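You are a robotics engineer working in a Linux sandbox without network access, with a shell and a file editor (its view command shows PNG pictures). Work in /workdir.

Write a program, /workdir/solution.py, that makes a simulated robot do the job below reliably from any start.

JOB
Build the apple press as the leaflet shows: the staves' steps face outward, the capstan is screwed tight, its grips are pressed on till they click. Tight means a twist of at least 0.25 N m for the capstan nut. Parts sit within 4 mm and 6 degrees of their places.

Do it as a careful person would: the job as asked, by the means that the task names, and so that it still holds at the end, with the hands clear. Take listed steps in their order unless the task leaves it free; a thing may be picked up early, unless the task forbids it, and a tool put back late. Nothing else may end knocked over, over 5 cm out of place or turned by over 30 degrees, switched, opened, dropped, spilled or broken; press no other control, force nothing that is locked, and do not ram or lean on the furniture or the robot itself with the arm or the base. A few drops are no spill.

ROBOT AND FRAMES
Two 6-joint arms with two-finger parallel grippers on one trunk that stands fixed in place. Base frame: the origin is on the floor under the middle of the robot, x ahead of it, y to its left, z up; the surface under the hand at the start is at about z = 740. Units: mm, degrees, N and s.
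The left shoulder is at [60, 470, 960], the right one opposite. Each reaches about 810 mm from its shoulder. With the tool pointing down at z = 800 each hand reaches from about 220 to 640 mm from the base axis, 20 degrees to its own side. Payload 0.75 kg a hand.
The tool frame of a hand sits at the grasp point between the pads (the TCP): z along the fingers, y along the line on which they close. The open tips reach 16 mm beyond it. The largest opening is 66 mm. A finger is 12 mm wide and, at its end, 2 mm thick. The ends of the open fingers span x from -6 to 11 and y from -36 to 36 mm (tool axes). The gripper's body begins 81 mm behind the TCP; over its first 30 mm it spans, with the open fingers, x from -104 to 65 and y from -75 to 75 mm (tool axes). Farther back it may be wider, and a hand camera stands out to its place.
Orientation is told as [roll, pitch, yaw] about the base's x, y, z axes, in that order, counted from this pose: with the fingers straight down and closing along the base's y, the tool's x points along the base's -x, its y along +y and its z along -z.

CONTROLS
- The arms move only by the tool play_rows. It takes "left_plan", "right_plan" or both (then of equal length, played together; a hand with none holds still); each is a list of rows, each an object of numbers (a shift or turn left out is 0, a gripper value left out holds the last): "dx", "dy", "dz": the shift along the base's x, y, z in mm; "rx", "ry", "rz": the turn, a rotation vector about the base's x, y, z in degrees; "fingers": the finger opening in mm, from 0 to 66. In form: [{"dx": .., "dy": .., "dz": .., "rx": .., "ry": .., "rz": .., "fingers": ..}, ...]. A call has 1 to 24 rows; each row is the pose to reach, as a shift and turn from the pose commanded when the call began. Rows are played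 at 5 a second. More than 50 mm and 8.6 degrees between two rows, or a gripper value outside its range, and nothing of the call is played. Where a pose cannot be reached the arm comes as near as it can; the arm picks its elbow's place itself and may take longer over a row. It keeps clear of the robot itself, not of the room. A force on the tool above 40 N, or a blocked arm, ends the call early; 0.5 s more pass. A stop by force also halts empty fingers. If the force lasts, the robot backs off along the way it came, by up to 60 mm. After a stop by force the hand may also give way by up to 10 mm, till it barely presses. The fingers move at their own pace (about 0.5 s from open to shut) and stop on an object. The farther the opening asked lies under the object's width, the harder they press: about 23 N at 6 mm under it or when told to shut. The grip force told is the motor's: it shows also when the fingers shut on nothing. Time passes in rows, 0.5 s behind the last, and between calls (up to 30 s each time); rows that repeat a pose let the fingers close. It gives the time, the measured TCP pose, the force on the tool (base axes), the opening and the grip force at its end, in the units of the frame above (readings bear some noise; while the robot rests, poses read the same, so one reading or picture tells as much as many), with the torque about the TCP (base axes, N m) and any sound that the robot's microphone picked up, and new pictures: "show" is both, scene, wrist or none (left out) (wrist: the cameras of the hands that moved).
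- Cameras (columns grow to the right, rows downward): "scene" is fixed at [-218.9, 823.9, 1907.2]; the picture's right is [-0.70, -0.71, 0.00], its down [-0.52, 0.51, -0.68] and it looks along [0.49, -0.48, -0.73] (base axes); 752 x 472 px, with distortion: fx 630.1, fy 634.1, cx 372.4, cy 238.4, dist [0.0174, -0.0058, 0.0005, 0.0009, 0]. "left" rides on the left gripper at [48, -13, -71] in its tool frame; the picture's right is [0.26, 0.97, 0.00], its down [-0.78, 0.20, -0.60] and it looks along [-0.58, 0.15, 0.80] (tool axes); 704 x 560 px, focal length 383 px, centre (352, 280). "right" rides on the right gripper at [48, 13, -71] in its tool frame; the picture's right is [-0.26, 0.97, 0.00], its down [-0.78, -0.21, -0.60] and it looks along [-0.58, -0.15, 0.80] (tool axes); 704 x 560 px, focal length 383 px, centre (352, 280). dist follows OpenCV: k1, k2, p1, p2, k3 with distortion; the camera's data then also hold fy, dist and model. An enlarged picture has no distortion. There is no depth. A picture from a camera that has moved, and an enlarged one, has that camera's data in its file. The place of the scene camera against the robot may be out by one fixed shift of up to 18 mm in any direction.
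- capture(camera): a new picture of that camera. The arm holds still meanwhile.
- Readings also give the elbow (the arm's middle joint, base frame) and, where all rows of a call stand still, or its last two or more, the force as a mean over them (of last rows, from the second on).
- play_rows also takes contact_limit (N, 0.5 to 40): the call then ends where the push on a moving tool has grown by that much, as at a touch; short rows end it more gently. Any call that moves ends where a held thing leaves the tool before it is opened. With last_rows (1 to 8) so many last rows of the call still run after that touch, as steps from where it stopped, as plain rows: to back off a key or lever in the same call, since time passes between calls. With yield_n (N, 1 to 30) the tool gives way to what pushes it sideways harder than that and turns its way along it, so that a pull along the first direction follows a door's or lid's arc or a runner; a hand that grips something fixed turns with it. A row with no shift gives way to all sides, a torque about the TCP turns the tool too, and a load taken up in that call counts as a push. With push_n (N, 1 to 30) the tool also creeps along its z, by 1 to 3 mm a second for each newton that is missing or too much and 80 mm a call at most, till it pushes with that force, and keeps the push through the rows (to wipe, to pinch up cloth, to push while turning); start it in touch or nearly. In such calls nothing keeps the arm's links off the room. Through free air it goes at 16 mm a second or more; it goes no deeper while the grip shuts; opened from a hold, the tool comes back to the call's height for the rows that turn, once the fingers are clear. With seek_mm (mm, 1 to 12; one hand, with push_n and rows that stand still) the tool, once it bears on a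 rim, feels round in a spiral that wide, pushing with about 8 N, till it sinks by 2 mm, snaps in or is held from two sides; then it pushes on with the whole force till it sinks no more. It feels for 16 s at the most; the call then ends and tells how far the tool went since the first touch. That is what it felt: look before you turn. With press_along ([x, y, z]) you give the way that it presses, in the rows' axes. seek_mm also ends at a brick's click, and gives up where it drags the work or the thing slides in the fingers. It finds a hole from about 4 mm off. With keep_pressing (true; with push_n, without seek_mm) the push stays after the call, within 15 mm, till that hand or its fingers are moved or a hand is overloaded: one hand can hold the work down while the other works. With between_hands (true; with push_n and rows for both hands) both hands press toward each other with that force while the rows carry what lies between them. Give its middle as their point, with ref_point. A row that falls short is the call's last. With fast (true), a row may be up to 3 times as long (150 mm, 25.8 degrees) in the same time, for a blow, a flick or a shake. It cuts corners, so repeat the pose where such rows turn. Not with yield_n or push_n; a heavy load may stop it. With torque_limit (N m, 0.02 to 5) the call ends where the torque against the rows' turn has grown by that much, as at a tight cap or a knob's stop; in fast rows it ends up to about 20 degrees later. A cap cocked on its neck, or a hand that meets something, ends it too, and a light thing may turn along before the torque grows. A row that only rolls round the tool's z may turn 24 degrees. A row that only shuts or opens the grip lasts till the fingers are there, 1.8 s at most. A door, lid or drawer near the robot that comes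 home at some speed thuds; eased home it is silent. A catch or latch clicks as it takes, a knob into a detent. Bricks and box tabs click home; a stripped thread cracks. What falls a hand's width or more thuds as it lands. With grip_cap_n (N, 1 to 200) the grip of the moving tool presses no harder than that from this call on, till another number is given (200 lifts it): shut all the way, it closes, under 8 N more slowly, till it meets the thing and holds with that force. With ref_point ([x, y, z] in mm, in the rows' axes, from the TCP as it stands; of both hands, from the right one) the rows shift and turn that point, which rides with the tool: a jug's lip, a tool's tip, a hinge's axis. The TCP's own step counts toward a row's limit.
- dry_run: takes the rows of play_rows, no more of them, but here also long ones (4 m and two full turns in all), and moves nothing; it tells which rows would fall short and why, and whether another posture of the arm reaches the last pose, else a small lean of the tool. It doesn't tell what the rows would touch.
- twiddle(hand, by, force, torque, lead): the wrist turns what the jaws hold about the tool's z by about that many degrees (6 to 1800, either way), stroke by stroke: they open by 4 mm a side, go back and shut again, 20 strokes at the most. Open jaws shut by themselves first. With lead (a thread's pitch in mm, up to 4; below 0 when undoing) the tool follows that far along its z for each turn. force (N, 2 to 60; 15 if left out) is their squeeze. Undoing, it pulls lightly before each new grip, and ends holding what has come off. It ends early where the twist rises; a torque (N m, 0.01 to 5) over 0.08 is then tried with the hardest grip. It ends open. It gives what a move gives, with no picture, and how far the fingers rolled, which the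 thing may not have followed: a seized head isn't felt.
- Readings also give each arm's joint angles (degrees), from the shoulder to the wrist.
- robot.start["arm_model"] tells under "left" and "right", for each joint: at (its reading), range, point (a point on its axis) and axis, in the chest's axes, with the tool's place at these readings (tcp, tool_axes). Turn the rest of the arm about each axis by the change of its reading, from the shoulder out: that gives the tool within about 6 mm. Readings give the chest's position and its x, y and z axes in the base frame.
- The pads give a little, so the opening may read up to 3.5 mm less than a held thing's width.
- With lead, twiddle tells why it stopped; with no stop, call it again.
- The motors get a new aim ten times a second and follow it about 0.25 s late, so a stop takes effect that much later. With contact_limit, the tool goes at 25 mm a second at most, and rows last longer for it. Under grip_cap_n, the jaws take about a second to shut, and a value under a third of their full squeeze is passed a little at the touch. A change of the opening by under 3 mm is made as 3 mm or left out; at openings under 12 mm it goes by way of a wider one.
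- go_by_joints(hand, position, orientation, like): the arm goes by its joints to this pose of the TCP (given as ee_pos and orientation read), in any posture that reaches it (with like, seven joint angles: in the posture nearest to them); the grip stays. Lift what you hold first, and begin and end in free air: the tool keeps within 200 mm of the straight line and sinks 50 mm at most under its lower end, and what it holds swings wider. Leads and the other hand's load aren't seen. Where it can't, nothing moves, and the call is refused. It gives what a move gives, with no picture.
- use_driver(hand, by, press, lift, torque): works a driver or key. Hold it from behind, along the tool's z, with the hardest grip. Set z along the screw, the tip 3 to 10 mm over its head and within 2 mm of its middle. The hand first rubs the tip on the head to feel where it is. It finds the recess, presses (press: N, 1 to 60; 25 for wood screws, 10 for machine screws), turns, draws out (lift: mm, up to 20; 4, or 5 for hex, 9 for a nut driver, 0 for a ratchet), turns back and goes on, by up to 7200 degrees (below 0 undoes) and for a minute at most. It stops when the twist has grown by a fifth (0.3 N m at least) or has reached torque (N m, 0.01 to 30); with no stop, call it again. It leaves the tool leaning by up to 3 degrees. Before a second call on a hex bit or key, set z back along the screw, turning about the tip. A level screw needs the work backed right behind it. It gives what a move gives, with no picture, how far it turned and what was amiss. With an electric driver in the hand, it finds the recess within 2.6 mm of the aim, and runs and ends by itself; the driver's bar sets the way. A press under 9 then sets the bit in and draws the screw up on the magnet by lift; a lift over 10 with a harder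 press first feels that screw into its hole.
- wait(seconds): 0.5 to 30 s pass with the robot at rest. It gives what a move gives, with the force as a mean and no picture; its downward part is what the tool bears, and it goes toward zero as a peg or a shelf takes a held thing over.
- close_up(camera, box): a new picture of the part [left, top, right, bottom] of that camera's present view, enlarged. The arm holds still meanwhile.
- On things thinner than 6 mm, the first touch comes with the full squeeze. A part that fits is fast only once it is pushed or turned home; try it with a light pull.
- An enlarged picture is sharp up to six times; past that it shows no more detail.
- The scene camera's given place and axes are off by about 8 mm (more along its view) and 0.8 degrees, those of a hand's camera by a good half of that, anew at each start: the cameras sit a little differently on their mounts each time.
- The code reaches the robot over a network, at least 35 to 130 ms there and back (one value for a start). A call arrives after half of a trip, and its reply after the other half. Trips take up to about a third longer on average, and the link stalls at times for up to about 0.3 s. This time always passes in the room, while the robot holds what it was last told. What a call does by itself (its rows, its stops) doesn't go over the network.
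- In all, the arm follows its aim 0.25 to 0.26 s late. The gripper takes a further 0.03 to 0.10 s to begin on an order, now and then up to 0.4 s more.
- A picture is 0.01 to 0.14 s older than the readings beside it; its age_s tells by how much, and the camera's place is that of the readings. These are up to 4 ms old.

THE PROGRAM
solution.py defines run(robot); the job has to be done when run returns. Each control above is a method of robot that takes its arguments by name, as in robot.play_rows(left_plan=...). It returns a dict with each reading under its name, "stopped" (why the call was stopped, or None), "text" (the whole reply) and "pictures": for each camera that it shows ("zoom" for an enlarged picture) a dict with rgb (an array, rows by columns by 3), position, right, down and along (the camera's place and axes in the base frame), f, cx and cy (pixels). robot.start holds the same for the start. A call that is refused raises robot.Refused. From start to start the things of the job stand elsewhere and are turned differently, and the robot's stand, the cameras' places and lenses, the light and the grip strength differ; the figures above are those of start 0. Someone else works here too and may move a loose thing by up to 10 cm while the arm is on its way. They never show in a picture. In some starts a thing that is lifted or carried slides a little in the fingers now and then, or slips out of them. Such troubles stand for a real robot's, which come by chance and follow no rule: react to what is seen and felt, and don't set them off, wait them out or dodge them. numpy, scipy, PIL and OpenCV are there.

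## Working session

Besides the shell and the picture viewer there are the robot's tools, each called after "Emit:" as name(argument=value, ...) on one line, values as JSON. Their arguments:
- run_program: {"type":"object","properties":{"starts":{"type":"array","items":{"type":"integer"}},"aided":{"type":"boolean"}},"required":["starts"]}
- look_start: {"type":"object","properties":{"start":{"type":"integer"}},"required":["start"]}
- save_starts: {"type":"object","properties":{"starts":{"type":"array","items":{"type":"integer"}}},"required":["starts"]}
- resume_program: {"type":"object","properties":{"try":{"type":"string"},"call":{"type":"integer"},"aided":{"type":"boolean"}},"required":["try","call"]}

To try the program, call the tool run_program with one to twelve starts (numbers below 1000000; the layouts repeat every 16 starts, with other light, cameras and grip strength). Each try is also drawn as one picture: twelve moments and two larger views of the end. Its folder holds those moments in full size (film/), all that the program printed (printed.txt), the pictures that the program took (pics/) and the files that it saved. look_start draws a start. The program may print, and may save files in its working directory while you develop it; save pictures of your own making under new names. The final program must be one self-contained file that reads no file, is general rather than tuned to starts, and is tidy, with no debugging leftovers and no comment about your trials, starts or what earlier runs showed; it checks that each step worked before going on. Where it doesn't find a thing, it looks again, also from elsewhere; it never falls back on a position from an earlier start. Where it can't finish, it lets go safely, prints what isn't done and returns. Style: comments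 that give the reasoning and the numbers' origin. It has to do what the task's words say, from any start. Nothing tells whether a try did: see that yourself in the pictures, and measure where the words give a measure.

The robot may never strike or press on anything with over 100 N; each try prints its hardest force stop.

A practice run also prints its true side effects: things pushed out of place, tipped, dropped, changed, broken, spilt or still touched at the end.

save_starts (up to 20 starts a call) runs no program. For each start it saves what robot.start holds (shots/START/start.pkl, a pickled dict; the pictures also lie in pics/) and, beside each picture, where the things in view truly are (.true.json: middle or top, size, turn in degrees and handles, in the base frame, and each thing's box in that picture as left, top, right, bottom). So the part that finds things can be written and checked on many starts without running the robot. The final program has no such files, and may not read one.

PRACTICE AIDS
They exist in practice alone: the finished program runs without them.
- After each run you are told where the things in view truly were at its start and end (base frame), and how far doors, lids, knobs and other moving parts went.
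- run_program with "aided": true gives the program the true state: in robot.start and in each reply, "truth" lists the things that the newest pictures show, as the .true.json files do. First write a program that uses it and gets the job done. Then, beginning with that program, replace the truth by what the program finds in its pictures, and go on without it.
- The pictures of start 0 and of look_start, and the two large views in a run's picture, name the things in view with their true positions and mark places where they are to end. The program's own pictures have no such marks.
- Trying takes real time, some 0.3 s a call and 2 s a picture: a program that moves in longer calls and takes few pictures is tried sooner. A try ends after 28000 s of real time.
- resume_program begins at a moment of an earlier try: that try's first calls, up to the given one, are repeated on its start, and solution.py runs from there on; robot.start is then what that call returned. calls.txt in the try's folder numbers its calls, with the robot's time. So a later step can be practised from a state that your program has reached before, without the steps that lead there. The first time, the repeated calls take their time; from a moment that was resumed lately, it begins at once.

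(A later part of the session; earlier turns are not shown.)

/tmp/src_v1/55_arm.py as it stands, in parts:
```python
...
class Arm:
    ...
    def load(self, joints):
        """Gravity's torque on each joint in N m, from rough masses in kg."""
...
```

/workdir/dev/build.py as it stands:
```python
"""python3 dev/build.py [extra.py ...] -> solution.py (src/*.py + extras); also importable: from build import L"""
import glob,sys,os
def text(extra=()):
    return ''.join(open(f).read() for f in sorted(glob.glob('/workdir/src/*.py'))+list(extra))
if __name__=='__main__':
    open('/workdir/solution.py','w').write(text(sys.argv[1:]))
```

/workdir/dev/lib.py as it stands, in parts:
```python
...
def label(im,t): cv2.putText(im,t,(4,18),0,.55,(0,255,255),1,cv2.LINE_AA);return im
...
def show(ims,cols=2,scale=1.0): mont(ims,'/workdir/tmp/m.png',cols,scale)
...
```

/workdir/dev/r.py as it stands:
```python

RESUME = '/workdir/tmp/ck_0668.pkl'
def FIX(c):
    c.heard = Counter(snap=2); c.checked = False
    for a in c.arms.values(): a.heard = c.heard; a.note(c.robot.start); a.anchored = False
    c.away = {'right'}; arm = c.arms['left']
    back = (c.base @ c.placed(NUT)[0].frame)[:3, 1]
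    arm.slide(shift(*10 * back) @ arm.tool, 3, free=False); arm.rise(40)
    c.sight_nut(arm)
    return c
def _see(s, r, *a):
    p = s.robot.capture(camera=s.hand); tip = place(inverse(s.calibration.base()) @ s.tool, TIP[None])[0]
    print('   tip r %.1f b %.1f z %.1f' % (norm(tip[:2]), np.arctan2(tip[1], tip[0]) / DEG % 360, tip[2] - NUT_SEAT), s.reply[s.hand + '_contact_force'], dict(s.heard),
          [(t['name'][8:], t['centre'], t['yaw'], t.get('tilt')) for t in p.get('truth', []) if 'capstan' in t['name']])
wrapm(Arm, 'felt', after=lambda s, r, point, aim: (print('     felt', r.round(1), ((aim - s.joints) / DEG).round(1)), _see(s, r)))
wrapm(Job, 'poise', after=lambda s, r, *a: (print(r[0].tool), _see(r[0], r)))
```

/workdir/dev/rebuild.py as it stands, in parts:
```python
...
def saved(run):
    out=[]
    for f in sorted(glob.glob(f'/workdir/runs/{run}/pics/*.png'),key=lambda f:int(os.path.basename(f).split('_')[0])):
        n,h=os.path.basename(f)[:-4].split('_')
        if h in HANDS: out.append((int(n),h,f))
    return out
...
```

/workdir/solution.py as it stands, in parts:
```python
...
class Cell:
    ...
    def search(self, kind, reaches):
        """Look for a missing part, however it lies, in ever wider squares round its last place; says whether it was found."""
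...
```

Emit:
resume_program(try="047_start99", call=668, aided=true)

```text
start 99: the program ran to its end; ended at 1709 s after 26 calls; force stops 0; side effects: none; picture: runs/053_start99/film.png
truly, at the start (base frame, mm): strainer plate middle [347.0, -44.0, 747.0], turned -94.0 degrees; pressing board middle [507.0, -55.0, 754.0], turned 114.0 degrees; spacer block middle [304.0, 179.0, 753.0], turned -30.0 degrees; spacer block middle [542.0, -262.0, 753.0], turned 38.0 degrees; thrust collar middle [362.0, 58.0, 744.0], turned 89.0 degrees; stave middle [296.0, 440.0, 798.0], turned -90.0 degrees; stave middle [296.0, 360.0, 798.0], turned -90.0 degrees; stave middle [342.0, 440.0, 798.0], turned -90.0 degrees; stave middle [342.0, 360.0, 798.0], turned -90.0 degrees; stave middle [388.0, 440.0, 798.0], turned -90.0 degrees; stave middle [388.0, 360.0, 798.0], turned -90.0 degrees; stave middle [434.0, 440.0, 798.0], turned -90.0 degrees; stave middle [434.0, 360.0, 798.0], turned -90.0 degrees; basket hoop middle [564.0, 416.0, 748.0], turned 41.0 degrees; capstan nut middle [346.0, -256.0, 757.0], turned -95.0 degrees; capstan grip middle [469.0, -173.0, 753.0], turned 153.0 degrees
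truly, at the end (base frame, mm): strainer plate middle [485.0, 150.0, 799.0], turned -81.0 degrees; pressing board middle [485.0, 150.0, 820.0], turned 82.0 degrees; spacer block middle [486.0, 149.0, 847.0], turned 136.0 degrees; spacer block middle [486.0, 150.0, 873.0], turned 136.0 degrees; thrust collar middle [486.0, 151.0, 890.0], turned -119.0 degrees; stave middle [485.0, 84.0, 844.0], turned 0.0 degrees; stave middle [438.0, 103.0, 844.0], turned -45.0 degrees; stave middle [419.0, 149.0, 845.0], turned -90.0 degrees; stave middle [531.0, 103.0, 844.0], turned 45.0 degrees; stave middle [486.0, 216.0, 844.0], turned 180.0 degrees; stave middle [438.0, 196.0, 844.0], turned -135.0 degrees; stave middle [532.0, 196.0, 845.0], turned 135.0 degrees; stave middle [551.0, 150.0, 845.0], turned 90.0 degrees; basket hoop middle [484.0, 150.0, 889.0], turned -45.0 degrees; capstan nut middle [485.0, 150.0, 912.0], turned 155.0 degrees; capstan grip middle [431.0, 175.0, 934.0], turned -146.0 degrees
0.2 -1.8] [0.1 0.3 0. ]
     refit True [ 56.3 -25.4 119.7] yaw 155.4 [-0.4 -0.8]
checkpoint 690 
== #690 t=1698 cpu=3 centre the basket (1)
     fit sight_base base 0.49/136 [ 0.1 -0.3 -0.1] [ 0. -0.  0.]
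     fit refit basket hoop 0.65/417 [-1.  -0.7 -0.7] [ 0.5 -0.1  0. ]
     refit True [-1.  -0.7 88.3] yaw 0.0 [-0.1 -0.5]
checkpoint 692 
The press is built.
                                                                                                                                                                                                                                                                                                                                                                                                                                                                                                                                                                                                                                                                                                                                                                                                                                                                                                                                                                                                                                                                                                                                                                                                                                                                                                                                                                                                                                                                                                                                                                                                                                                                                                                                                                                                                                                                                                                                                                                                                                                                                                                                                                                    
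END left 0 calls 694 cpu 3 MB 300
```

```bash
cd /workdir; cut -c1-260 runs/053_start99/printed.txt | grep -v '^ *$'; ls runs/053_start99/pics
```

```text
     fit refit capstan nut 0.78/180 [-0.6 -0.7 -0.9] [ 0.9 -1.   0.7]
     refit True [ -0.6  -0.7 101.8] yaw 162.1 [-1.  -0.9]
== #673 t=1669 cpu=2 try the nut with the grips on (3)
[[ -1.    -0.     0.   428.8 ]
 [ -0.     1.     0.   137.56]
 [ -0.     0.    -1.   946.56]
 [  0.     0.     0.     1.  ]]
   tip r 61.1 b 191.5 z 34.6 [7.0, -6.9, 1.0] {'snap': 2} [('nut', [485.0, 150.0, 912.0], 162.0, 0), ('grip', [428.0, 169.0, 934.0], -138.0, 0)]
     felt [-0.4  0.8  0.7] [ 0.1 -0.1  0.  -0.   0.1 -0.1]
   tip r 61.4 b 182.3 z 33.9 [9.5, -9.3, 3.3] {'snap': 2} [('nut', [485.0, 150.0, 912.0], 162.0, 0), ('grip', [428.0, 169.0, 934.0], -138.0, 0)]
     felt [-5.7  9.5  3.2] [ 0.9 -0.   0.1  0.5  1.1 -0.6]
   tip r 61.8 b 180.1 z 34.8 [9.0, -15.2, -1.6] {'snap': 2} [('nut', [485.0, 150.0, 912.0], 159.0, 0), ('grip', [429.0, 171.0, 934.0], -142.0, 0)]
     felt [ 1.6  9.  -0.7] [ 2.  -0.1  0.3  1.9  0.5 -0.3]
   tip r 61.5 b 177.6 z 34.5 [-6.4, -10.5, -6.4] {'snap': 2} [('nut', [485.0, 150.0, 912.0], 157.0, 0), ('grip', [430.0, 173.0, 934.0], -144.0, 0)]
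     felt [ 1.  10.  -0.1] [ 2.1 -0.   0.3  2.   0.6 -0.3]
   tip r 61.1 b 175.9 z 34.7 [-0.8, -17.1, -1.9] {'snap': 2} [('nut', [485.0, 150.0, 912.0], 155.0, 0), ('grip', [431.0, 175.0, 934.0], -146.0, 0)]
     push [0. 0. 0.] [9.0, -8.4, 2.4] [426.7 153.8 938.4] Counter({'snap': 2})
    #686 wind True
checkpoint 688 
== #688 t=1696 cpu=2 see that the grips are still on (2)
     fit refit capstan nut 0.80/188 [-0.2 -0.3  0.1] [ 0.8 -0.7 -6.7]
     refit True [ -0.2  -0.3 102.8] yaw 155.4 [-0.7 -0.7]
     fit refit capstan grip 0.83/135 [ 0.4 -0.5  1.7] [-0.1  0.1 -0. ]
     refit True [-54.6  24.  122.4] yaw 155.4 [-0.6 -0.6]
     fit refit capstan grip 0.85/132 [ 2.1  0.2 -1.8] [0.1 0.3 0. ]
     refit True [ 56.3 -25.4 119.7] yaw 155.4 [-0.4 -0.8]
checkpoint 690 
== #690 t=1698 cpu=3 centre the basket (1)
     fit sight_base base 0.49/136 [ 0.1 -0.3 -0.1] [ 0. -0.  0.]
     fit refit basket hoop 0.65/417 [-1.  -0.7 -0.7] [ 0.5 -0.1  0. ]
     refit True [-1.  -0.7 88.3] yaw 0.0 [-0.1 -0.5]
checkpoint 692 
The press is built.
END left 0 calls 694 cpu 3 MB 300
737_left.json
737_left.png
741_left.json
741_left.png
743_left.json
743_left.png
745_left.json
745_left.png
747_left.json
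747_left.png
749_left.json
749_left.png
754_left.json
754_left.png
756_left.json
756_left.png
```

```bash
cd /workdir; : > dev/r.py; python3 dev/build.py; python3 - <<'E'
import ast,re,collections
s=open('/workdir/solution.py').read(); t=ast.parse(s)
names=collections.Counter(re.findall(r'[A-Za-z_][A-Za-z_0-9]*',s))
for n in ast.walk(t):
    if isinstance(n,(ast.FunctionDef,ast.ClassDef)) and names[n.name]<2 and not n.name.startswith('__'): print('unused',n.name)
    if isinstance(n,ast.Name) and isinstance(n.ctx,ast.Store) and names[n.id]<2: print('unused var',n.id,n.lineno)
    if isinstance(n,ast.alias) and names[(n.asname or n.name).split('.')[0]]<2: print('unused import',n.name)
print(len(s.splitlines()), max(map(len,s.splitlines())))
print([l for l in s.splitlines() if re.search(r'print\(|open\(|truth|pickle|clicked',l)])
E
cp solution.py /tmp/final_v2.py; rm -rf /tmp/src_v2; cp -r src /tmp/src_v2; df -h /workdir | tail -1
```

```text
2791 141
['    def unclicked(self):', '                 (self.unclicked, "press the grip on till it clicks", self.press_grip),', '                print(f"Trying to {name}: {trouble}.")', '        print("Not done: " + "; ".join(name for name, _ in todo) + "." if todo else "The press is built.")', '                print(f"Trying to take the hands away: {trouble}.")', '        grips, wanted = self.placed(GRIP), self.unclicked', '                if self.unclicked < wanted or place(arm.tool, corner[None])[0, 2] < spot[0, 2] - 16:  # or nothing bears the hand', '        if self.unclicked >= wanted:']
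/dev/vda        252G  9.3G   72G  12% /
```

Emit:
run_program(starts=[111,112,113,114,115,116,117,118])

```text
start 111: the program ran to its end; ended at 2103 s after 894 calls; force stops 1, the hardest at 42 N; side effects: none; picture: runs/054_start111/film.png
truly, at the start (base frame, mm): strainer plate middle [387.0, 144.0, 747.0], turned -79.0 degrees; pressing board middle [396.0, -118.0, 754.0], turned -69.0 degrees; spacer block middle [543.0, -65.0, 753.0], turned -133.0 degrees; spacer block middle [434.0, -360.0, 753.0], turned -155.0 degrees; thrust collar middle [644.0, -51.0, 744.0], turned 81.0 degrees; stave middle [346.0, 390.0, 798.0], turned -90.0 degrees; stave middle [346.0, 310.0, 798.0], turned -90.0 degrees; stave middle [392.0, 390.0, 798.0], turned -90.0 degrees; stave middle [392.0, 310.0, 798.0], turned -90.0 degrees; stave middle [438.0, 390.0, 798.0], turned -90.0 degrees; stave middle [438.0, 310.0, 798.0], turned -90.0 degrees; stave middle [484.0, 390.0, 798.0], turned -90.0 degrees; stave middle [484.0, 310.0, 798.0], turned -90.0 degrees; basket hoop middle [660.0, 455.0, 748.0], turned 94.0 degrees; capstan nut middle [584.0, -325.0, 757.0], turned 117.0 degrees; capstan grip middle [441.0, -236.0, 753.0], turned 122.0 degrees
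truly, at the end (base frame, mm): pressing board middle [535.0, 99.0, 820.0], turned 20.0 degrees; spacer block middle [535.0, 100.0, 873.0], turned -166.0 degrees; spacer block middle [535.0, 100.0, 847.0], turned 129.0 degrees; thrust collar middle [535.0, 99.0, 890.0], turned 66.0 degrees; stave middle [489.0, 53.0, 844.0], turned -45.0 degrees; stave middle [582.0, 53.0, 844.0], turned 45.0 degrees; stave middle [601.0, 100.0, 844.0], turned 90.0 degrees; stave middle [535.0, 34.0, 844.0], turned 0.0 degrees; stave middle [469.0, 100.0, 844.0], turned -90.0 degrees; stave middle [535.0, 165.0, 845.0], turned -180.0 degrees; stave middle [581.0, 146.0, 845.0], turned 135.0 degrees; stave middle [489.0, 147.0, 845.0], turned -135.0 degrees; basket hoop middle [535.0, 98.0, 889.0], turned 45.0 degrees; capstan nut middle [535.0, 100.0, 912.0], turned 64.0 degrees; capstan grip middle [508.0, 46.0, 934.0], turned -176.0 degrees; capstan grip middle [562.0, 154.0, 934.0], turned -141.0 degrees
Trying to put the strainer plate on the spindle: the left arm was stopped: stopped in row 12 (left hand): the force on the tool passed its limit at 42 N (the readings are from after the stop); the commanded pose is now the measured one.
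The press is built.

start 112: the program ran to its end; ended at 2700 s after 1186 calls; force stops 0; side effects: none; picture: runs/054_start112/film.png
truly, at the start (base frame, mm): strainer plate middle [299.0, 220.0, 747.0], turned 135.0 degrees; pressing board middle [392.0, -161.0, 754.0], turned -76.0 degrees; spacer block middle [314.0, 22.0, 753.0], turned 87.0 degrees; spacer block middle [560.0, -266.0, 753.0], turned 31.0 degrees; thrust collar middle [512.0, -105.0, 744.0], turned 137.0 degrees; stave middle [296.0, 440.0, 798.0], turned -90.0 degrees; stave middle [296.0, 360.0, 798.0], turned -90.0 degrees; stave middle [342.0, 440.0, 798.0], turned -90.0 degrees; stave middle [342.0, 360.0, 798.0], turned -90.0 degrees; stave middle [388.0, 440.0, 798.0], turned -90.0 degrees; stave middle [388.0, 360.0, 798.0], turned -90.0 degrees; stave middle [434.0, 440.0, 798.0], turned -90.0 degrees; stave middle [434.0, 360.0, 798.0], turned -90.0 degrees; basket hoop middle [533.0, 467.0, 748.0], turned -173.0 degrees; capstan nut middle [591.0, 20.0, 757.0], turned -89.0 degrees; capstan grip middle [379.0, -309.0, 753.0], turned 144.0 degrees
truly, at the end (base frame, mm): strainer plate middle [484.0, 150.0, 799.0], turned -151.0 degrees; pressing board middle [485.0, 151.0, 820.0], turned -124.0 degrees; spacer block middle [485.0, 149.0, 847.0], turned 158.0 degrees; spacer block middle [485.0, 149.0, 873.0], turned 104.0 degrees; thrust collar middle [485.0, 150.0, 890.0], turned 143.0 degrees; stave middle [485.0, 84.0, 845.0], turned 0.0 degrees; stave middle [439.0, 103.0, 845.0], turned -45.0 degrees; stave middle [419.0, 150.0, 844.0], turned -90.0 degrees; stave middle [531.0, 103.0, 844.0], turned 45.0 degrees; stave middle [485.0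, 216.0, 845.0], turned -180.0 degrees; stave middle [439.0, 197.0, 844.0], turned -135.0 degrees; stave middle [532.0, 196.0, 844.0], turned 135.0 degrees; stave middle [551.0, 150.0, 844.0], turned 90.0 degrees; basket hoop middle [485.0, 151.0, 889.0], turned -134.0 degrees; capstan nut middle [485.0, 150.0, 912.0], turned -137.0 degrees; capstan grip middle [441.0, 109.0, 934.0], turned -139.0 degrees
Trying to put the thrust collar on the spindle: things round the thrust collar aren't where they were.
Trying to put the hoop on the staves: the left arm was stopped: stopped in row 8 (left hand): the held thing left the tool; the commanded pose is now the measured one.
Trying to put a grip on the capstan: the capstan grip doesn't go in.
Trying to put a grip on the capstan: the capstan grip doesn't go in.
Trying to put a grip on the capstan: the capstan grip doesn't go in.
Trying to put a grip on the capstan: the capstan grip doesn't go in.
The press is built.

start 113: the program ran to its end; ended at 1737 s after 679 calls; force stops 0; side effects: none; picture: runs/054_start113/film.png
truly, at the start (base frame, mm): strainer plate middle [353.0, -217.0, 747.0], turned -139.0 degrees; pressing board middle [347.0, -363.0, 754.0], turned -173.0 degrees; spacer block middle [305.0, 79.0, 753.0], turned -66.0 degrees; spacer block middle [489.0, -124.0, 753.0], turned 9.0 degrees; thrust collar middle [634.0, -80.0, 744.0], turned -45.0 degrees; stave middle [296.0, 340.0, 798.0], turned -90.0 degrees; stave middle [296.0, 260.0, 798.0], turned -90.0 degrees; stave middle [342.0, 340.0, 798.0], turned -90.0 degrees; stave middle [342.0, 260.0, 798.0], turned -90.0 degrees; stave middle [388.0, 340.0, 798.0], turned -90.0 degrees; stave middle [388.0,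 260.0, 798.0], turned -90.0 degrees; stave middle [434.0, 340.0, 798.0], turned -90.0 degrees; stave middle [434.0, 260.0, 798.0], turned -90.0 degrees; basket hoop middle [591.0, 371.0, 748.0], turned 53.0 degrees; capstan nut middle [590.0, -418.0, 757.0], turned -87.0 degrees; capstan grip middle [553.0, -298.0, 753.0], turned 17.0 degrees
truly, at the end (base frame, mm): strainer plate middle [485.0, 49.0, 799.0], turned -19.0 degrees; pressing board middle [485.0, 49.0, 820.0], turned 126.0 degrees; spacer block middle [486.0, 49.0, 847.0], turned -140.0 degrees; spacer block middle [486.0, 50.0, 873.0], turned -5.0 degrees; thrust collar middle [485.0, 50.0, 890.0], turned -29.0 degrees; stave middle [419.0, 50.0, 844.0], turned -90.0 degrees; stave middle [438.0, 3.0, 844.0], turned -45.0 degrees; stave middle [551.0, 50.0, 844.0], turned 90.0 degrees; stave middle [439.0, 96.0, 845.0], turned -135.0 degrees; stave middle [485.0, -17.0, 844.0], turned 0.0 degrees; stave middle [485.0, 115.0, 844.0], turned 180.0 degrees; stave middle [531.0, 96.0, 844.0], turned 135.0 degrees; stave middle [531.0, 4.0, 845.0], turned 45.0 degrees; basket hoop middle [485.0, 50.0, 889.0], turned 0.0 degrees; capstan nut middle [485.0, 50.0, 912.0], turned -130.0 degrees; capstan grip middle [446.0, 4.0, 934.0], turned -100.0 degrees
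The press is built.

start 114: the program ran to its end; ended at 1905 s after 753 calls; force stops 0; side effects: none; picture: runs/054_start114/film.png
truly, at the start (base frame, mm): strainer plate middle [327.0, 128.0, 747.0], turned -10.0 degrees; pressing board middle [323.0, -232.0, 754.0], turned 100.0 degrees; spacer block middle [320.0, -95.0, 753.0], turned -161.0 degrees; spacer block middle [448.0, -190.0, 753.0], turned 59.0 degrees; thrust collar middle [421.0, -99.0, 744.0], turned 17.0 degrees; stave middle [296.0, 340.0, 798.0], turned -90.0 degrees; stave middle [296.0, 260.0, 798.0], turned -90.0 degrees; stave middle [342.0, 340.0, 798.0], turned -90.0 degrees; stave middle [342.0, 260.0, 798.0], turned -90.0 degrees; stave middle [388.0, 340.0, 798.0], turned -90.0 degrees; stave middle [388.0, 260.0, 798.0], turned -90.0 degrees; stave middle [434.0, 340.0, 798.0], turned -90.0 degrees; stave middle [434.0, 260.0, 798.0], turned -90.0 degrees; basket hoop middle [588.0, 376.0, 748.0], turned 15.0 degrees; capstan nut middle [577.0, -206.0, 757.0], turned -75.0 degrees; capstan grip middle [319.0, -333.0, 753.0], turned 12.0 degrees
truly, at the end (base frame, mm): strainer plate middle [485.0, 50.0, 799.0], turned -69.0 degrees; pressing board middle [485.0, 50.0, 820.0], turned -38.0 degrees; spacer block middle [484.0, 50.0, 847.0], turned -133.0 degrees; spacer block middle [484.0, 50.0, 873.0], turned 165.0 degrees; thrust collar middle [484.0, 50.0, 890.0], turned 78.0 degrees; stave middle [551.0, 50.0, 845.0], turned 90.0 degrees; stave middle [419.0, 50.0, 844.0], turned -90.0 degrees; stave middle [439.0, 4.0, 845.0], turned -46.0 degrees; stave middle [438.0, 97.0, 844.0], turned -135.0 degrees; stave middle [485.0, -16.0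, 845.0], turned 0.0 degrees; stave middle [485.0, 115.0, 844.0], turned -180.0 degrees; stave middle [532.0, 96.0, 845.0], turned 135.0 degrees; stave middle [532.0, 3.0, 844.0], turned 45.0 degrees; basket hoop middle [485.0, 51.0, 889.0], turned 0.0 degrees; capstan nut middle [485.0, 50.0, 912.0], turned -130.0 degrees; capstan grip middle [446.0, 4.0, 934.0], turned 50.0 degrees
Trying to put the spacer block on the spindle: things round the spacer block aren't where they were.
Trying to put a grip on the capstan: the right arm was stopped: stopped in row 7 (right hand): the held thing left the tool; the commanded pose is now the measured one.
The press is built.

start 115: the program ran to its end; ended at 1705 s after 712 calls; force stops 0; side effects: none; picture: runs/054_start115/film.png
truly, at the start (base frame, mm): strainer plate middle [347.0, -44.0, 747.0], turned -94.0 degrees; pressing board middle [507.0, -55.0, 754.0], turned 114.0 degrees; spacer block middle [304.0, 179.0, 753.0], turned -30.0 degrees; spacer block middle [542.0, -262.0, 753.0], turned 38.0 degrees; thrust collar middle [362.0, 58.0, 744.0], turned 89.0 degrees; stave middle [296.0, 440.0, 798.0], turned -90.0 degrees; stave middle [296.0, 360.0, 798.0], turned -90.0 degrees; stave middle [342.0, 440.0, 798.0], turned -90.0 degrees; stave middle [342.0, 360.0, 798.0], turned -90.0 degrees; stave middle [388.0, 440.0, 798.0], turned -90.0 degrees; stave middle [388.0, 360.0, 798.0], turned -90.0 degrees; stave middle [434.0, 440.0, 798.0], turned -90.0 degrees; stave middle [434.0, 360.0, 798.0], turned -90.0 degrees; basket hoop middle [564.0, 417.0, 748.0], turned 41.0 degrees; capstan nut middle [346.0, -256.0, 757.0], turned -95.0 degrees; capstan grip middle [469.0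, -173.0, 753.0], turned 153.0 degrees
truly, at the end (base frame, mm): strainer plate middle [485.0, 151.0, 799.0], turned -80.0 degrees; pressing board middle [485.0, 151.0, 820.0], turned 57.0 degrees; spacer block middle [485.0, 149.0, 847.0], turned -149.0 degrees; spacer block middle [485.0, 150.0, 873.0], turned 159.0 degrees; thrust collar middle [485.0, 150.0, 890.0], turned -117.0 degrees; stave middle [485.0, 84.0, 845.0], turned -1.0 degrees; stave middle [438.0, 104.0, 844.0], turned -45.0 degrees; stave middle [419.0, 151.0, 844.0], turned -90.0 degrees; stave middle [532.0, 104.0, 844.0], turned 44.0 degrees; stave middle [438.0, 196.0, 844.0], turned -135.0 degrees; stave middle [485.0, 215.0, 845.0], turned 180.0 degrees; stave middle [532.0, 197.0, 844.0], turned 135.0 degrees; stave middle [551.0, 150.0, 844.0], turned 90.0 degrees; basket hoop middle [485.0, 150.0, 889.0], turned -45.0 degrees; capstan nut middle [485.0, 150.0, 912.0], turned 156.0 degrees; capstan grip middle [430.0, 174.0, 934.0], turned -142.0 degrees
Trying to put a grip on the capstan: things round the capstan grip aren't where they were.
The press is built.

start 116: the program ran to its end; ended at 1781 s after 717 calls; force stops 0; side effects: none; picture: runs/054_start116/film.png
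truly, at the start (base frame, mm): strainer plate middle [297.0, -37.0, 747.0], turned 29.0 degrees; pressing board middle [360.0, -203.0, 754.0], turned 147.0 degrees; spacer block middle [708.0, -304.0, 753.0], turned 87.0 degrees; spacer block middle [542.0, -349.0, 753.0], turned -33.0 degrees; thrust collar middle [453.0, -92.0, 744.0], turned 161.0 degrees; stave middle [296.0, 340.0, 798.0], turned -90.0 degrees; stave middle [296.0, 260.0, 798.0], turned -90.0 degrees; stave middle [342.0, 340.0, 798.0], turned -90.0 degrees; stave middle [342.0, 260.0, 798.0], turned -90.0 degrees; stave middle [388.0, 340.0, 798.0], turned -90.0 degrees; stave middle [388.0, 260.0, 798.0], turned -90.0 degrees; stave middle [434.0, 340.0, 798.0], turned -90.0 degrees; stave middle [434.0, 260.0, 798.0], turned -90.0 degrees; basket hoop middle [561.0, 289.0, 748.0], turned 38.0 degrees; capstan nut middle [591.0, -86.0, 757.0], turned 157.0 degrees; capstan grip middle [416.0, -428.0, 753.0], turned 59.0 degrees
truly, at the end (base frame, mm): strainer plate middle [484.0, 50.0, 799.0], turned 119.0 degrees; pressing board middle [484.0, 49.0, 820.0], turned 61.0 degrees; spacer block middle [484.0, 50.0, 873.0], turned 115.0 degrees; spacer block middle [485.0, 50.0, 847.0], turned 86.0 degrees; thrust collar middle [485.0, 50.0, 890.0], turned 101.0 degrees; stave middle [420.0, 50.0, 845.0], turned -90.0 degrees; stave middle [438.0, 3.0, 845.0], turned -45.0 degrees; stave middle [551.0, 50.0, 844.0], turned 90.0 degrees; stave middle [438.0, 96.0, 844.0], turned -135.0 degrees; stave middle [485.0, -16.0, 845.0], turned 0.0 degrees; stave middle [485.0, 116.0, 844.0], turned 180.0 degrees; stave middle [532.0, 97.0, 844.0], turned 135.0 degrees; stave middle [532.0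, 3.0, 845.0], turned 44.0 degrees; basket hoop middle [485.0, 51.0, 889.0], turned 44.0 degrees; capstan nut middle [485.0, 50.0, 912.0], turned 139.0 degrees; capstan grip middle [530.0, 11.0, 934.0], turned -117.0 degrees
Trying to put the pressing board on the spindle: things round the pressing board aren't where they were.
Trying to put a grip on the capstan: things round the capstan grip aren't where they were.
The press is built.

start 117: the program ran to its end; ended at 1892 s after 754 calls; force stops 0; side effects: none; picture: runs/054_start117/film.png
truly, at the start (base frame, mm): strainer plate middle [387.0, -92.0, 747.0], turned -38.0 degrees; pressing board middle [434.0, -498.0, 754.0], turned 104.0 degrees; spacer block middle [606.0, -115.0, 753.0], turned -42.0 degrees; spacer block middle [359.0, -337.0, 753.0], turned -129.0 degrees; thrust collar middle [569.0, -496.0, 744.0], turned -15.0 degrees; stave middle [346.0, 290.0, 798.0], turned -90.0 degrees; stave middle [346.0, 210.0, 798.0], turned -90.0 degrees; stave middle [392.0, 290.0, 798.0], turned -90.0 degrees; stave middle [392.0, 210.0, 798.0], turned -90.0 degrees; stave middle [438.0, 290.0, 798.0], turned -90.0 degrees; stave middle [438.0, 210.0, 798.0], turned -90.0 degrees; stave middle [484.0, 290.0, 798.0], turned -90.0 degrees; stave middle [484.0, 210.0, 798.0], turned -90.0 degrees; basket hoop middle [682.0, 227.0, 748.0], turned -17.0 degrees; capstan nut middle [560.0, -270.0, 757.0], turned 18.0 degrees; capstan grip middle [355.0, -218.0, 753.0], turned 46.0 degrees
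truly, at the end (base frame, mm): strainer plate middle [534.0, -1.0, 799.0], turned 36.0 degrees; pressing board middle [534.0, 0.0, 820.0], turned -132.0 degrees; spacer block middle [535.0, 1.0, 873.0], turned -101.0 degrees; spacer block middle [534.0, 0.0, 847.0], turned 97.0 degrees; thrust collar middle [535.0, 0.0, 890.0], turned -29.0 degrees; stave middle [469.0, 1.0, 844.0], turned -90.0 degrees; stave middle [488.0, -46.0, 844.0], turned -45.0 degrees; stave middle [535.0, 63.0, 845.0], turned -180.0 degrees; stave middle [535.0, -66.0, 844.0], turned 0.0 degrees; stave middle [582.0, 47.0, 845.0], turned 135.0 degrees; stave middle [581.0, -46.0, 845.0], turned 45.0 degrees; stave middle [600.0, 0.0, 845.0], turned 90.0 degrees; stave middle [488.0, 47.0, 844.0], turned -135.0 degrees; basket hoop middle [533.0, 1.0, 889.0], turned -45.0 degrees; capstan nut middle [535.0, 0.0, 912.0], turned 49.0 degrees; capstan grip middle [574.0, 46.0, 934.0], turned 73.0 degrees
Trying to stand a stave in a slot: things round the stave aren't where they were.
The press is built.

start 118: the program ran to its end; ended at 2045 s after 840 calls; force stops 0; side effects: none; picture: runs/054_start118/film.png
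truly, at the start (base frame, mm): strainer plate middle [341.0, -224.0, 747.0], turned 20.0 degrees; pressing board middle [488.0, -385.0, 754.0], turned 179.0 degrees; spacer block middle [494.0, -255.0, 753.0], turned -107.0 degrees; spacer block middle [356.0, -2.0, 753.0], turned -84.0 degrees; thrust collar middle [645.0, -301.0, 744.0], turned 62.0 degrees; stave middle [296.0, 240.0, 798.0], turned -90.0 degrees; stave middle [296.0, 160.0, 798.0], turned -90.0 degrees; stave middle [342.0, 240.0, 798.0], turned -90.0 degrees; stave middle [342.0, 160.0, 798.0], turned -90.0 degrees; stave middle [388.0, 240.0, 798.0], turned -90.0 degrees; stave middle [388.0, 160.0, 798.0], turned -90.0 degrees; stave middle [434.0, 240.0, 798.0], turned -90.0 degrees; stave middle [434.0, 160.0, 798.0], turned -90.0 degrees; basket hoop middle [543.0, 311.0, 748.0], turned 176.0 degrees; capstan nut middle [601.0, -168.0, 757.0], turned 62.0 degrees; capstan grip middle [721.0, -253.0, 753.0], turned 148.0 degrees
truly, at the end (base frame, mm): strainer plate middle [484.0, -51.0, 799.0], turned 167.0 degrees; pressing board middle [484.0, -51.0, 820.0], turned 132.0 degrees; spacer block middle [485.0, -50.0, 847.0], turned -138.0 degrees; spacer block middle [485.0, -51.0, 873.0], turned -25.0 degrees; thrust collar middle [485.0, -50.0, 890.0], turned 107.0 degrees; stave middle [551.0, -50.0, 845.0], turned 90.0 degrees; stave middle [438.0, -3.0, 845.0], turned -135.0 degrees; stave middle [485.0, 15.0, 844.0], turned 180.0 degrees; stave middle [438.0, -97.0, 845.0], turned -45.0 degrees; stave middle [532.0, -4.0, 844.0], turned 135.0 degrees; stave middle [531.0, -97.0, 845.0], turned 45.0 degrees; stave middle [485.0, -116.0, 845.0], turned 0.0 degrees; stave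 middle [419.0, -50.0, 844.0], turned -90.0 degrees; basket hoop middle [484.0, -49.0, 889.0], turned 180.0 degrees; capstan nut middle [485.0, -50.0, 912.0], turned 35.0 degrees; capstan grip middle [534.0, -15.0, 934.0], turned 120.0 degrees
Trying to stand a stave in a slot: things round the stave aren't where they were.
The press is built.
```

```bash
cd /workdir; cmp solution.py /tmp/final_v2.py && echo same
cat > dev/ends.py <<'E'
"""dev/x ends.py 054 -> last hand pictures of each try"""
from rebuild import *
ims=[]
for d in sorted(glob.glob('/workdir/runs/%s_*'%sys.argv[1])):
    run=os.path.basename(d); k,h,f=saved(run)[-1]
    im=(255*(cv2.imread(f)/255.)**.75).astype(np.uint8); ims.append(label(cv2.resize(im,None,fx=.68,fy=.68,interpolation=cv2.INTER_AREA),run+' '+str(k)))
show(ims,4)
E
dev/x ends.py 054
```

```text
same
```

View /workdir/tmp/m.png

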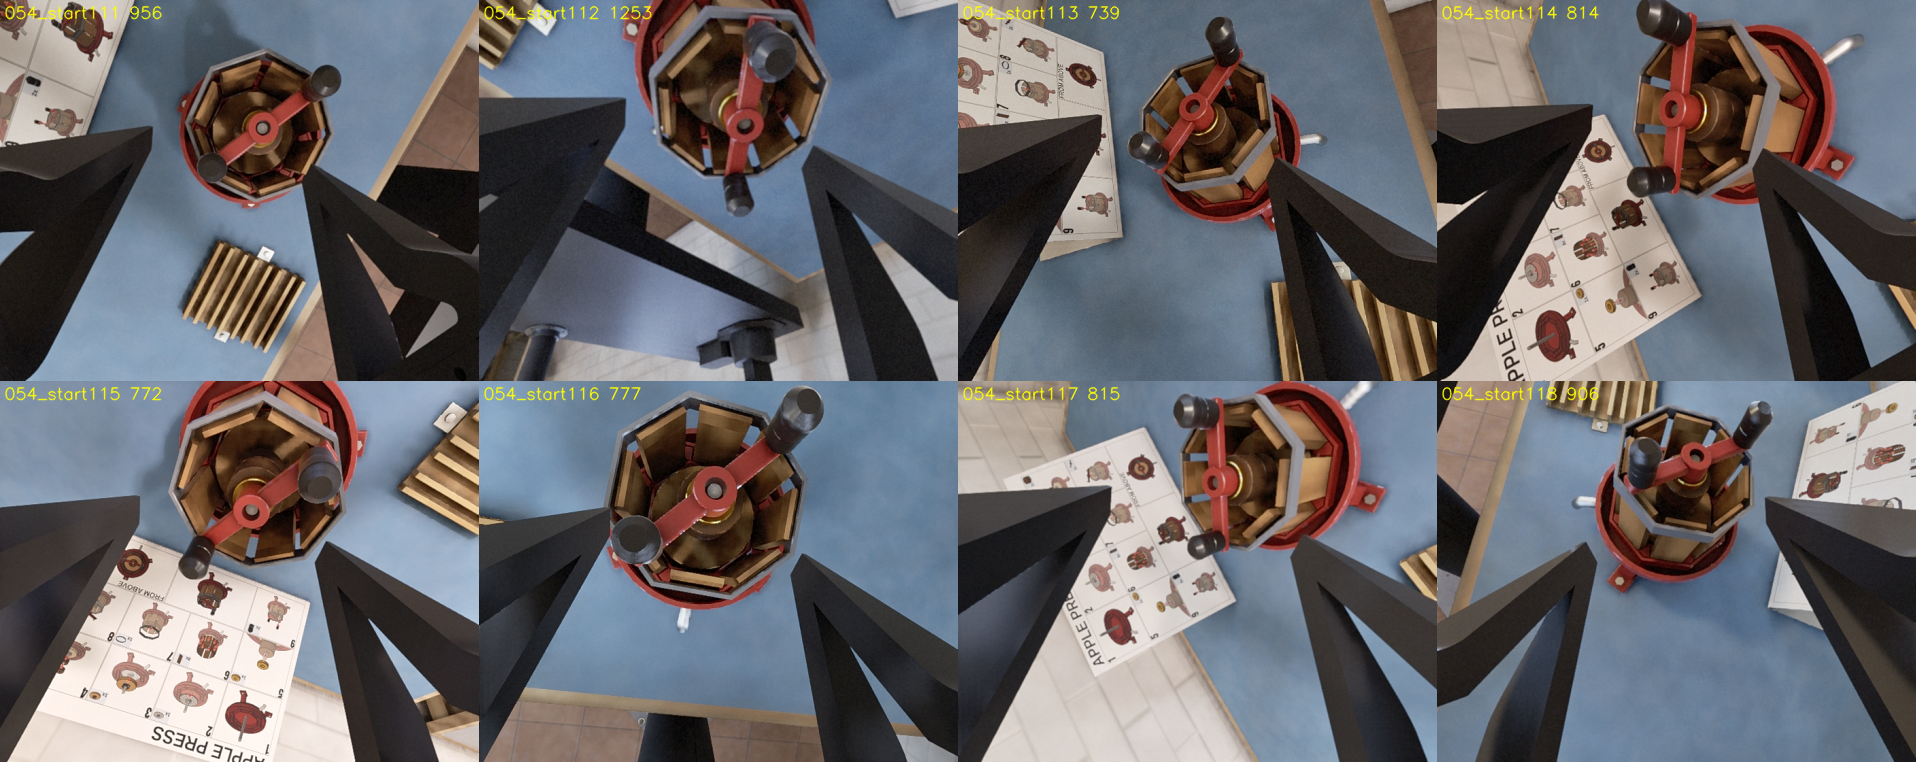

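```bash
cd /workdir; cat runs/054_start112/printed.txt | cut -c1-200; cat > /tmp/e.py <<'E'
from rebuild import *
run='054_start112'
S=saved(run); print(len(S))
caps=[(int(l.split()[0]),l.split()[1]) for l in open(f'/workdir/runs/{run}/calls.txt') if l.split()[-1]=='capture']
S=[s for s in S if s[0]>2]; print(len(caps),len(S))
for (n,t),(k,h,f) in list(zip(caps,S))[-105:]:
    d=json.load(open(f[:-4]+'.json')); print(n,t,k,h,np.round(d['position']),np.round(d['along'],2))
E
dev/x /tmp/e.py
```

```text
Trying to put the thrust collar on the spindle: things round the thrust collar aren't where they were.
Trying to put the hoop on the staves: the left arm was stopped: stopped in row 8 (left hand): the held thing left the tool; the commanded pose is now the measured one.
Trying to put a grip on the capstan: the capstan grip doesn't go in.
Trying to put a grip on the capstan: the capstan grip doesn't go in.
Trying to put a grip on the capstan: the capstan grip doesn't go in.
Trying to put a grip on the capstan: the capstan grip doesn't go in.
The press is built.
222
220 220
484 1216.7 537 left [479. 521. 865.] [ 0.55  0.22 -0.81]
493 1233.5 547 left [ 506.  512. 1004.] [ 0.27  0.03 -0.96]
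495 1239.0 549 left [496. 320. 986.] [ 0.3   0.7  -0.64]
498 1245.8 552 left [644. 548. 958.] [-0.63 -0.15 -0.76]
501 1252.2 555 left [ 471.  383. 1134.] [ 0.15  0.26 -0.95]
504 1259.6 558 left [585. 633. 958.] [ 0.22 -0.46 -0.86]
506 1263.8 560 left [ 628.  519. 1034.] [-0.04  0.06 -1.  ]
508 1271.9 562 left [527. 649. 936.] [-0.01 -0.4  -0.92]
511 1279.1 565 left [374. 586. 956.] [ 0.74 -0.27 -0.62]
513 1290.0 568 left [481. 500. 926.] [ 0.55  0.22 -0.81]
515 1293.7 570 left [478. 524. 866.] [ 0.55  0.22 -0.81]
523 1306.5 578 left [476. 524. 868.] [ 0.54  0.22 -0.81]
526 1317.1 581 left [ 410.  159. 1011.] [ 0.27  0.5  -0.83]
532 1327.6 587 left [ 411.  160. 1021.] [ 0.29  0.49 -0.82]
538 1348.6 593 right [492. -43. 794.] [0.99 0.09 0.06]
540 1351.5 595 right [502. -58. 798.] [0.99 0.09 0.07]
545 1359.8 601 right [501. -61. 798.] [0.99 0.08 0.07]
548 1367.6 604 right [416.  60. 955.] [0.95 0.31 0.09]
553 1376.5 609 right [417.  58. 949.] [0.95 0.3  0.09]
563 1392.8 619 right [417.  60. 967.] [0.95 0.29 0.11]
573 1425.8 629 left [ 460.  164. 1021.] [ 0.74 -0.37 -0.56]
580 1445.5 637 left [ 459.  165. 1018.] [ 0.74 -0.37 -0.56]
587 1465.3 644 left [ 458.  165. 1018.] [ 0.74 -0.37 -0.56]
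594 1484.8 651 left [ 458.  164. 1016.] [ 0.74 -0.37 -0.56]
601 1504.0 658 left [ 460.  164. 1014.] [ 0.74 -0.37 -0.56]
608 1523.7 666 left [ 460.  167. 1012.] [ 0.74 -0.37 -0.56]
615 1543.2 673 left [ 457.  161. 1014.] [ 0.74 -0.37 -0.56]
622 1563.1 680 left [ 457.  163. 1015.] [ 0.74 -0.37 -0.56]
629 1582.8 687 left [ 461.  164. 1012.] [ 0.74 -0.37 -0.56]
656 1629.2 715 left [ 455.  159. 1012.] [ 0.74 -0.37 -0.56]
680 1670.6 739 left [ 456.  160. 1010.] [ 0.74 -0.37 -0.56]
704 1712.3 764 left [ 455.  156. 1010.] [ 0.74 -0.37 -0.56]
726 1750.7 786 left [ 429.  231. 1007.] [ 0.74 -0.37 -0.56]
731 1765.2 792 right [ 393. -304.  882.] [ 0.02 -0.13 -0.99]
733 1768.1 794 right [ 392. -302.  874.] [ 0.02 -0.12 -0.99]
738 1776.4 799 right [ 390. -302.  880.] [ 0.03 -0.13 -0.99]
742 1790.0 803 right [368.  65. 978.] [0.91 0.42 0.03]
747 1799.4 808 right [370.  60. 972.] [0.9  0.44 0.05]
751 1807.3 812 right [370.  59. 968.] [0.89 0.44 0.06]
757 1818.1 818 right [370.  61. 967.] [0.89 0.44 0.07]
762 1827.3 823 right [371.  62. 966.] [0.89 0.44 0.08]
768 1838.1 829 right [370.  60. 966.] [0.89 0.44 0.09]
773 1847.4 834 right [371.  61. 965.] [0.89 0.44 0.1 ]
778 1856.7 840 right [371.  61. 965.] [0.89 0.44 0.11]
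790 1883.1 852 right [ 330. -150.  861.] [ 0.16  0.17 -0.97]
796 1896.6 858 right [ 345. -139.  872.] [ 0.13  0.1  -0.99]
798 1899.5 860 right [ 335. -142.  871.] [ 0.13  0.11 -0.99]
809 1917.4 871 right [ 333. -141.  874.] [ 0.13  0.11 -0.99]
812 1927.5 874 right [427.  19. 983.] [0.34 0.94 0.1 ]
820 1941.9 882 right [426.  20. 980.] [0.34 0.93 0.09]
828 1955.7 891 right [426.  20. 980.] [0.35 0.93 0.08]
836 1970.0 899 right [427.  20. 979.] [0.34 0.94 0.08]
843 1982.4 906 right [426.  20. 979.] [0.34 0.94 0.09]
847 1990.1 910 right [427.  20. 979.] [0.34 0.93 0.1 ]
855 2004.5 918 right [426.  20. 975.] [0.35 0.93 0.14]
863 2018.7 926 right [427.  18. 971.] [0.34 0.93 0.15]
875 2045.2 938 right [ 449. -275.  858.] [ 0.1   0.23 -0.97]
881 2059.4 945 right [ 464. -309.  869.] [ 0.1   0.64 -0.76]
883 2062.2 947 right [ 455. -309.  858.] [ 0.1   0.64 -0.76]
888 2070.7 952 right [ 455. -309.  863.] [ 0.1   0.64 -0.76]
892 2086.3 956 right [372.  81. 930.] [0.86 0.13 0.49]
900 2100.9 964 right [374.  81. 930.] [0.87 0.13 0.48]
905 2110.4 969 right [374.  80. 927.] [0.87 0.12 0.48]
910 2119.8 974 right [372.  80. 926.] [0.87 0.13 0.48]
916 2130.5 980 right [375.  79. 926.] [0.86 0.12 0.49]
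921 2140.3 985 right [371.  80. 926.] [0.89 0.14 0.44]
929 2154.1 993 right [369.  79. 927.] [0.88 0.12 0.45]
934 2163.5 998 right [370.  82. 929.] [0.9  0.12 0.43]
946 2191.1 1011 right [313. -74. 858.] [ 0.48 -0.18 -0.86]
952 2203.0 1017 right [322. -79. 878.] [ 0.39 -0.16 -0.91]
954 2206.0 1019 right [323. -72. 870.] [ 0.38 -0.16 -0.91]
962 2218.9 1027 right [325. -72. 872.] [ 0.39 -0.16 -0.9 ]
965 2229.3 1030 right [374.  81. 943.] [0.93 0.16 0.34]
973 2243.5 1038 right [370.  81. 937.] [0.93 0.14 0.34]
981 2257.2 1046 right [367.  82. 938.] [0.93 0.14 0.35]
983 2259.4 1048 right [372.  80. 936.] [0.92 0.14 0.37]
987 2267.1 1052 right [371.  81. 935.] [0.92 0.14 0.38]
993 2278.0 1058 right [372.  81. 934.] [0.91 0.14 0.38]
999 2288.8 1065 right [372.  80. 934.] [0.91 0.15 0.38]
1004 2298.0 1070 right [373.  81. 934.] [0.91 0.15 0.39]
1010 2308.7 1076 right [374.  80. 933.] [0.91 0.15 0.39]
1020 2332.8 1086 right [329. -65. 859.] [ 0.27 -0.37 -0.89]
1026 2345.8 1092 right [348. -76. 886.] [ 0.11 -0.22 -0.97]
1028 2348.6 1094 right [349. -70. 875.] [ 0.11 -0.22 -0.97]
1036 2361.7 1102 right [348. -71. 880.] [ 0.12 -0.22 -0.97]
1039 2371.8 1105 right [366.  80. 956.] [0.97 0.19 0.16]
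1047 2385.9 1113 right [363.  81. 953.] [0.97 0.18 0.16]
1055 2399.8 1121 right [362.  80. 952.] [0.97 0.18 0.18]
1061 2410.4 1128 right [364.  80. 952.] [0.97 0.18 0.18]
1066 2419.8 1133 right [364.  81. 952.] [0.97 0.17 0.19]
1074 2434.2 1141 right [362.  82. 948.] [0.96 0.18 0.2 ]
1079 2443.4 1146 right [364.  80. 950.] [0.96 0.18 0.2 ]
1083 2451.1 1150 right [364.  81. 948.] [0.96 0.17 0.2 ]
1093 2468.3 1160 right [362.  81. 957.] [0.96 0.17 0.21]
1113 2528.6 1180 right [ 445. -104.  841.] [ 0.18  0.89 -0.42]
1115 2531.4 1183 right [447. -96. 836.] [ 0.17  0.89 -0.42]
1122 2543.2 1190 right [449. -91. 843.] [ 0.17  0.9  -0.4 ]
1125 2550.0 1193 right [409. -55. 857.] [-0.55  0.19 -0.81]
1135 2583.0 1203 left [390. -54. 882.] [-0.18  0.24 -0.95]
1137 2585.6 1205 left [387. -60. 880.] [-0.18  0.26 -0.95]
1142 2593.9 1210 left [386. -59. 884.] [-0.18  0.26 -0.95]
1147 2617.1 1215 left [502. 291. 964.] [ 0.26 -0.94  0.23]
1157 2634.3 1225 left [505. 292. 964.] [ 0.25 -0.94  0.24]
1182 2689.5 1251 left [ 529.  248. 1094.] [-0.39 -0.63 -0.67]
1184 2692.2 1253 left [ 528.  267. 1101.] [-0.4 -0.6 -0.7]
```

```bash
cd /workdir; cat > /tmp/e.py <<'E'
from rebuild import *
run='054_start112'
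S={k:(h,f) for k,h,f in saved(run)}
ims=[]
for k in (786,794,799,803,812,840,874,926,956,1030,1105,1160):
    h,f=S[k]; im=(255*(cv2.imread(f)/255.)**.7).astype(np.uint8); ims.append(label(cv2.resize(im,None,fx=.68,fy=.68,interpolation=cv2.INTER_AREA),str(k)))
show(ims,4)
E
dev/x /tmp/e.py
```

```text
(no output)
```

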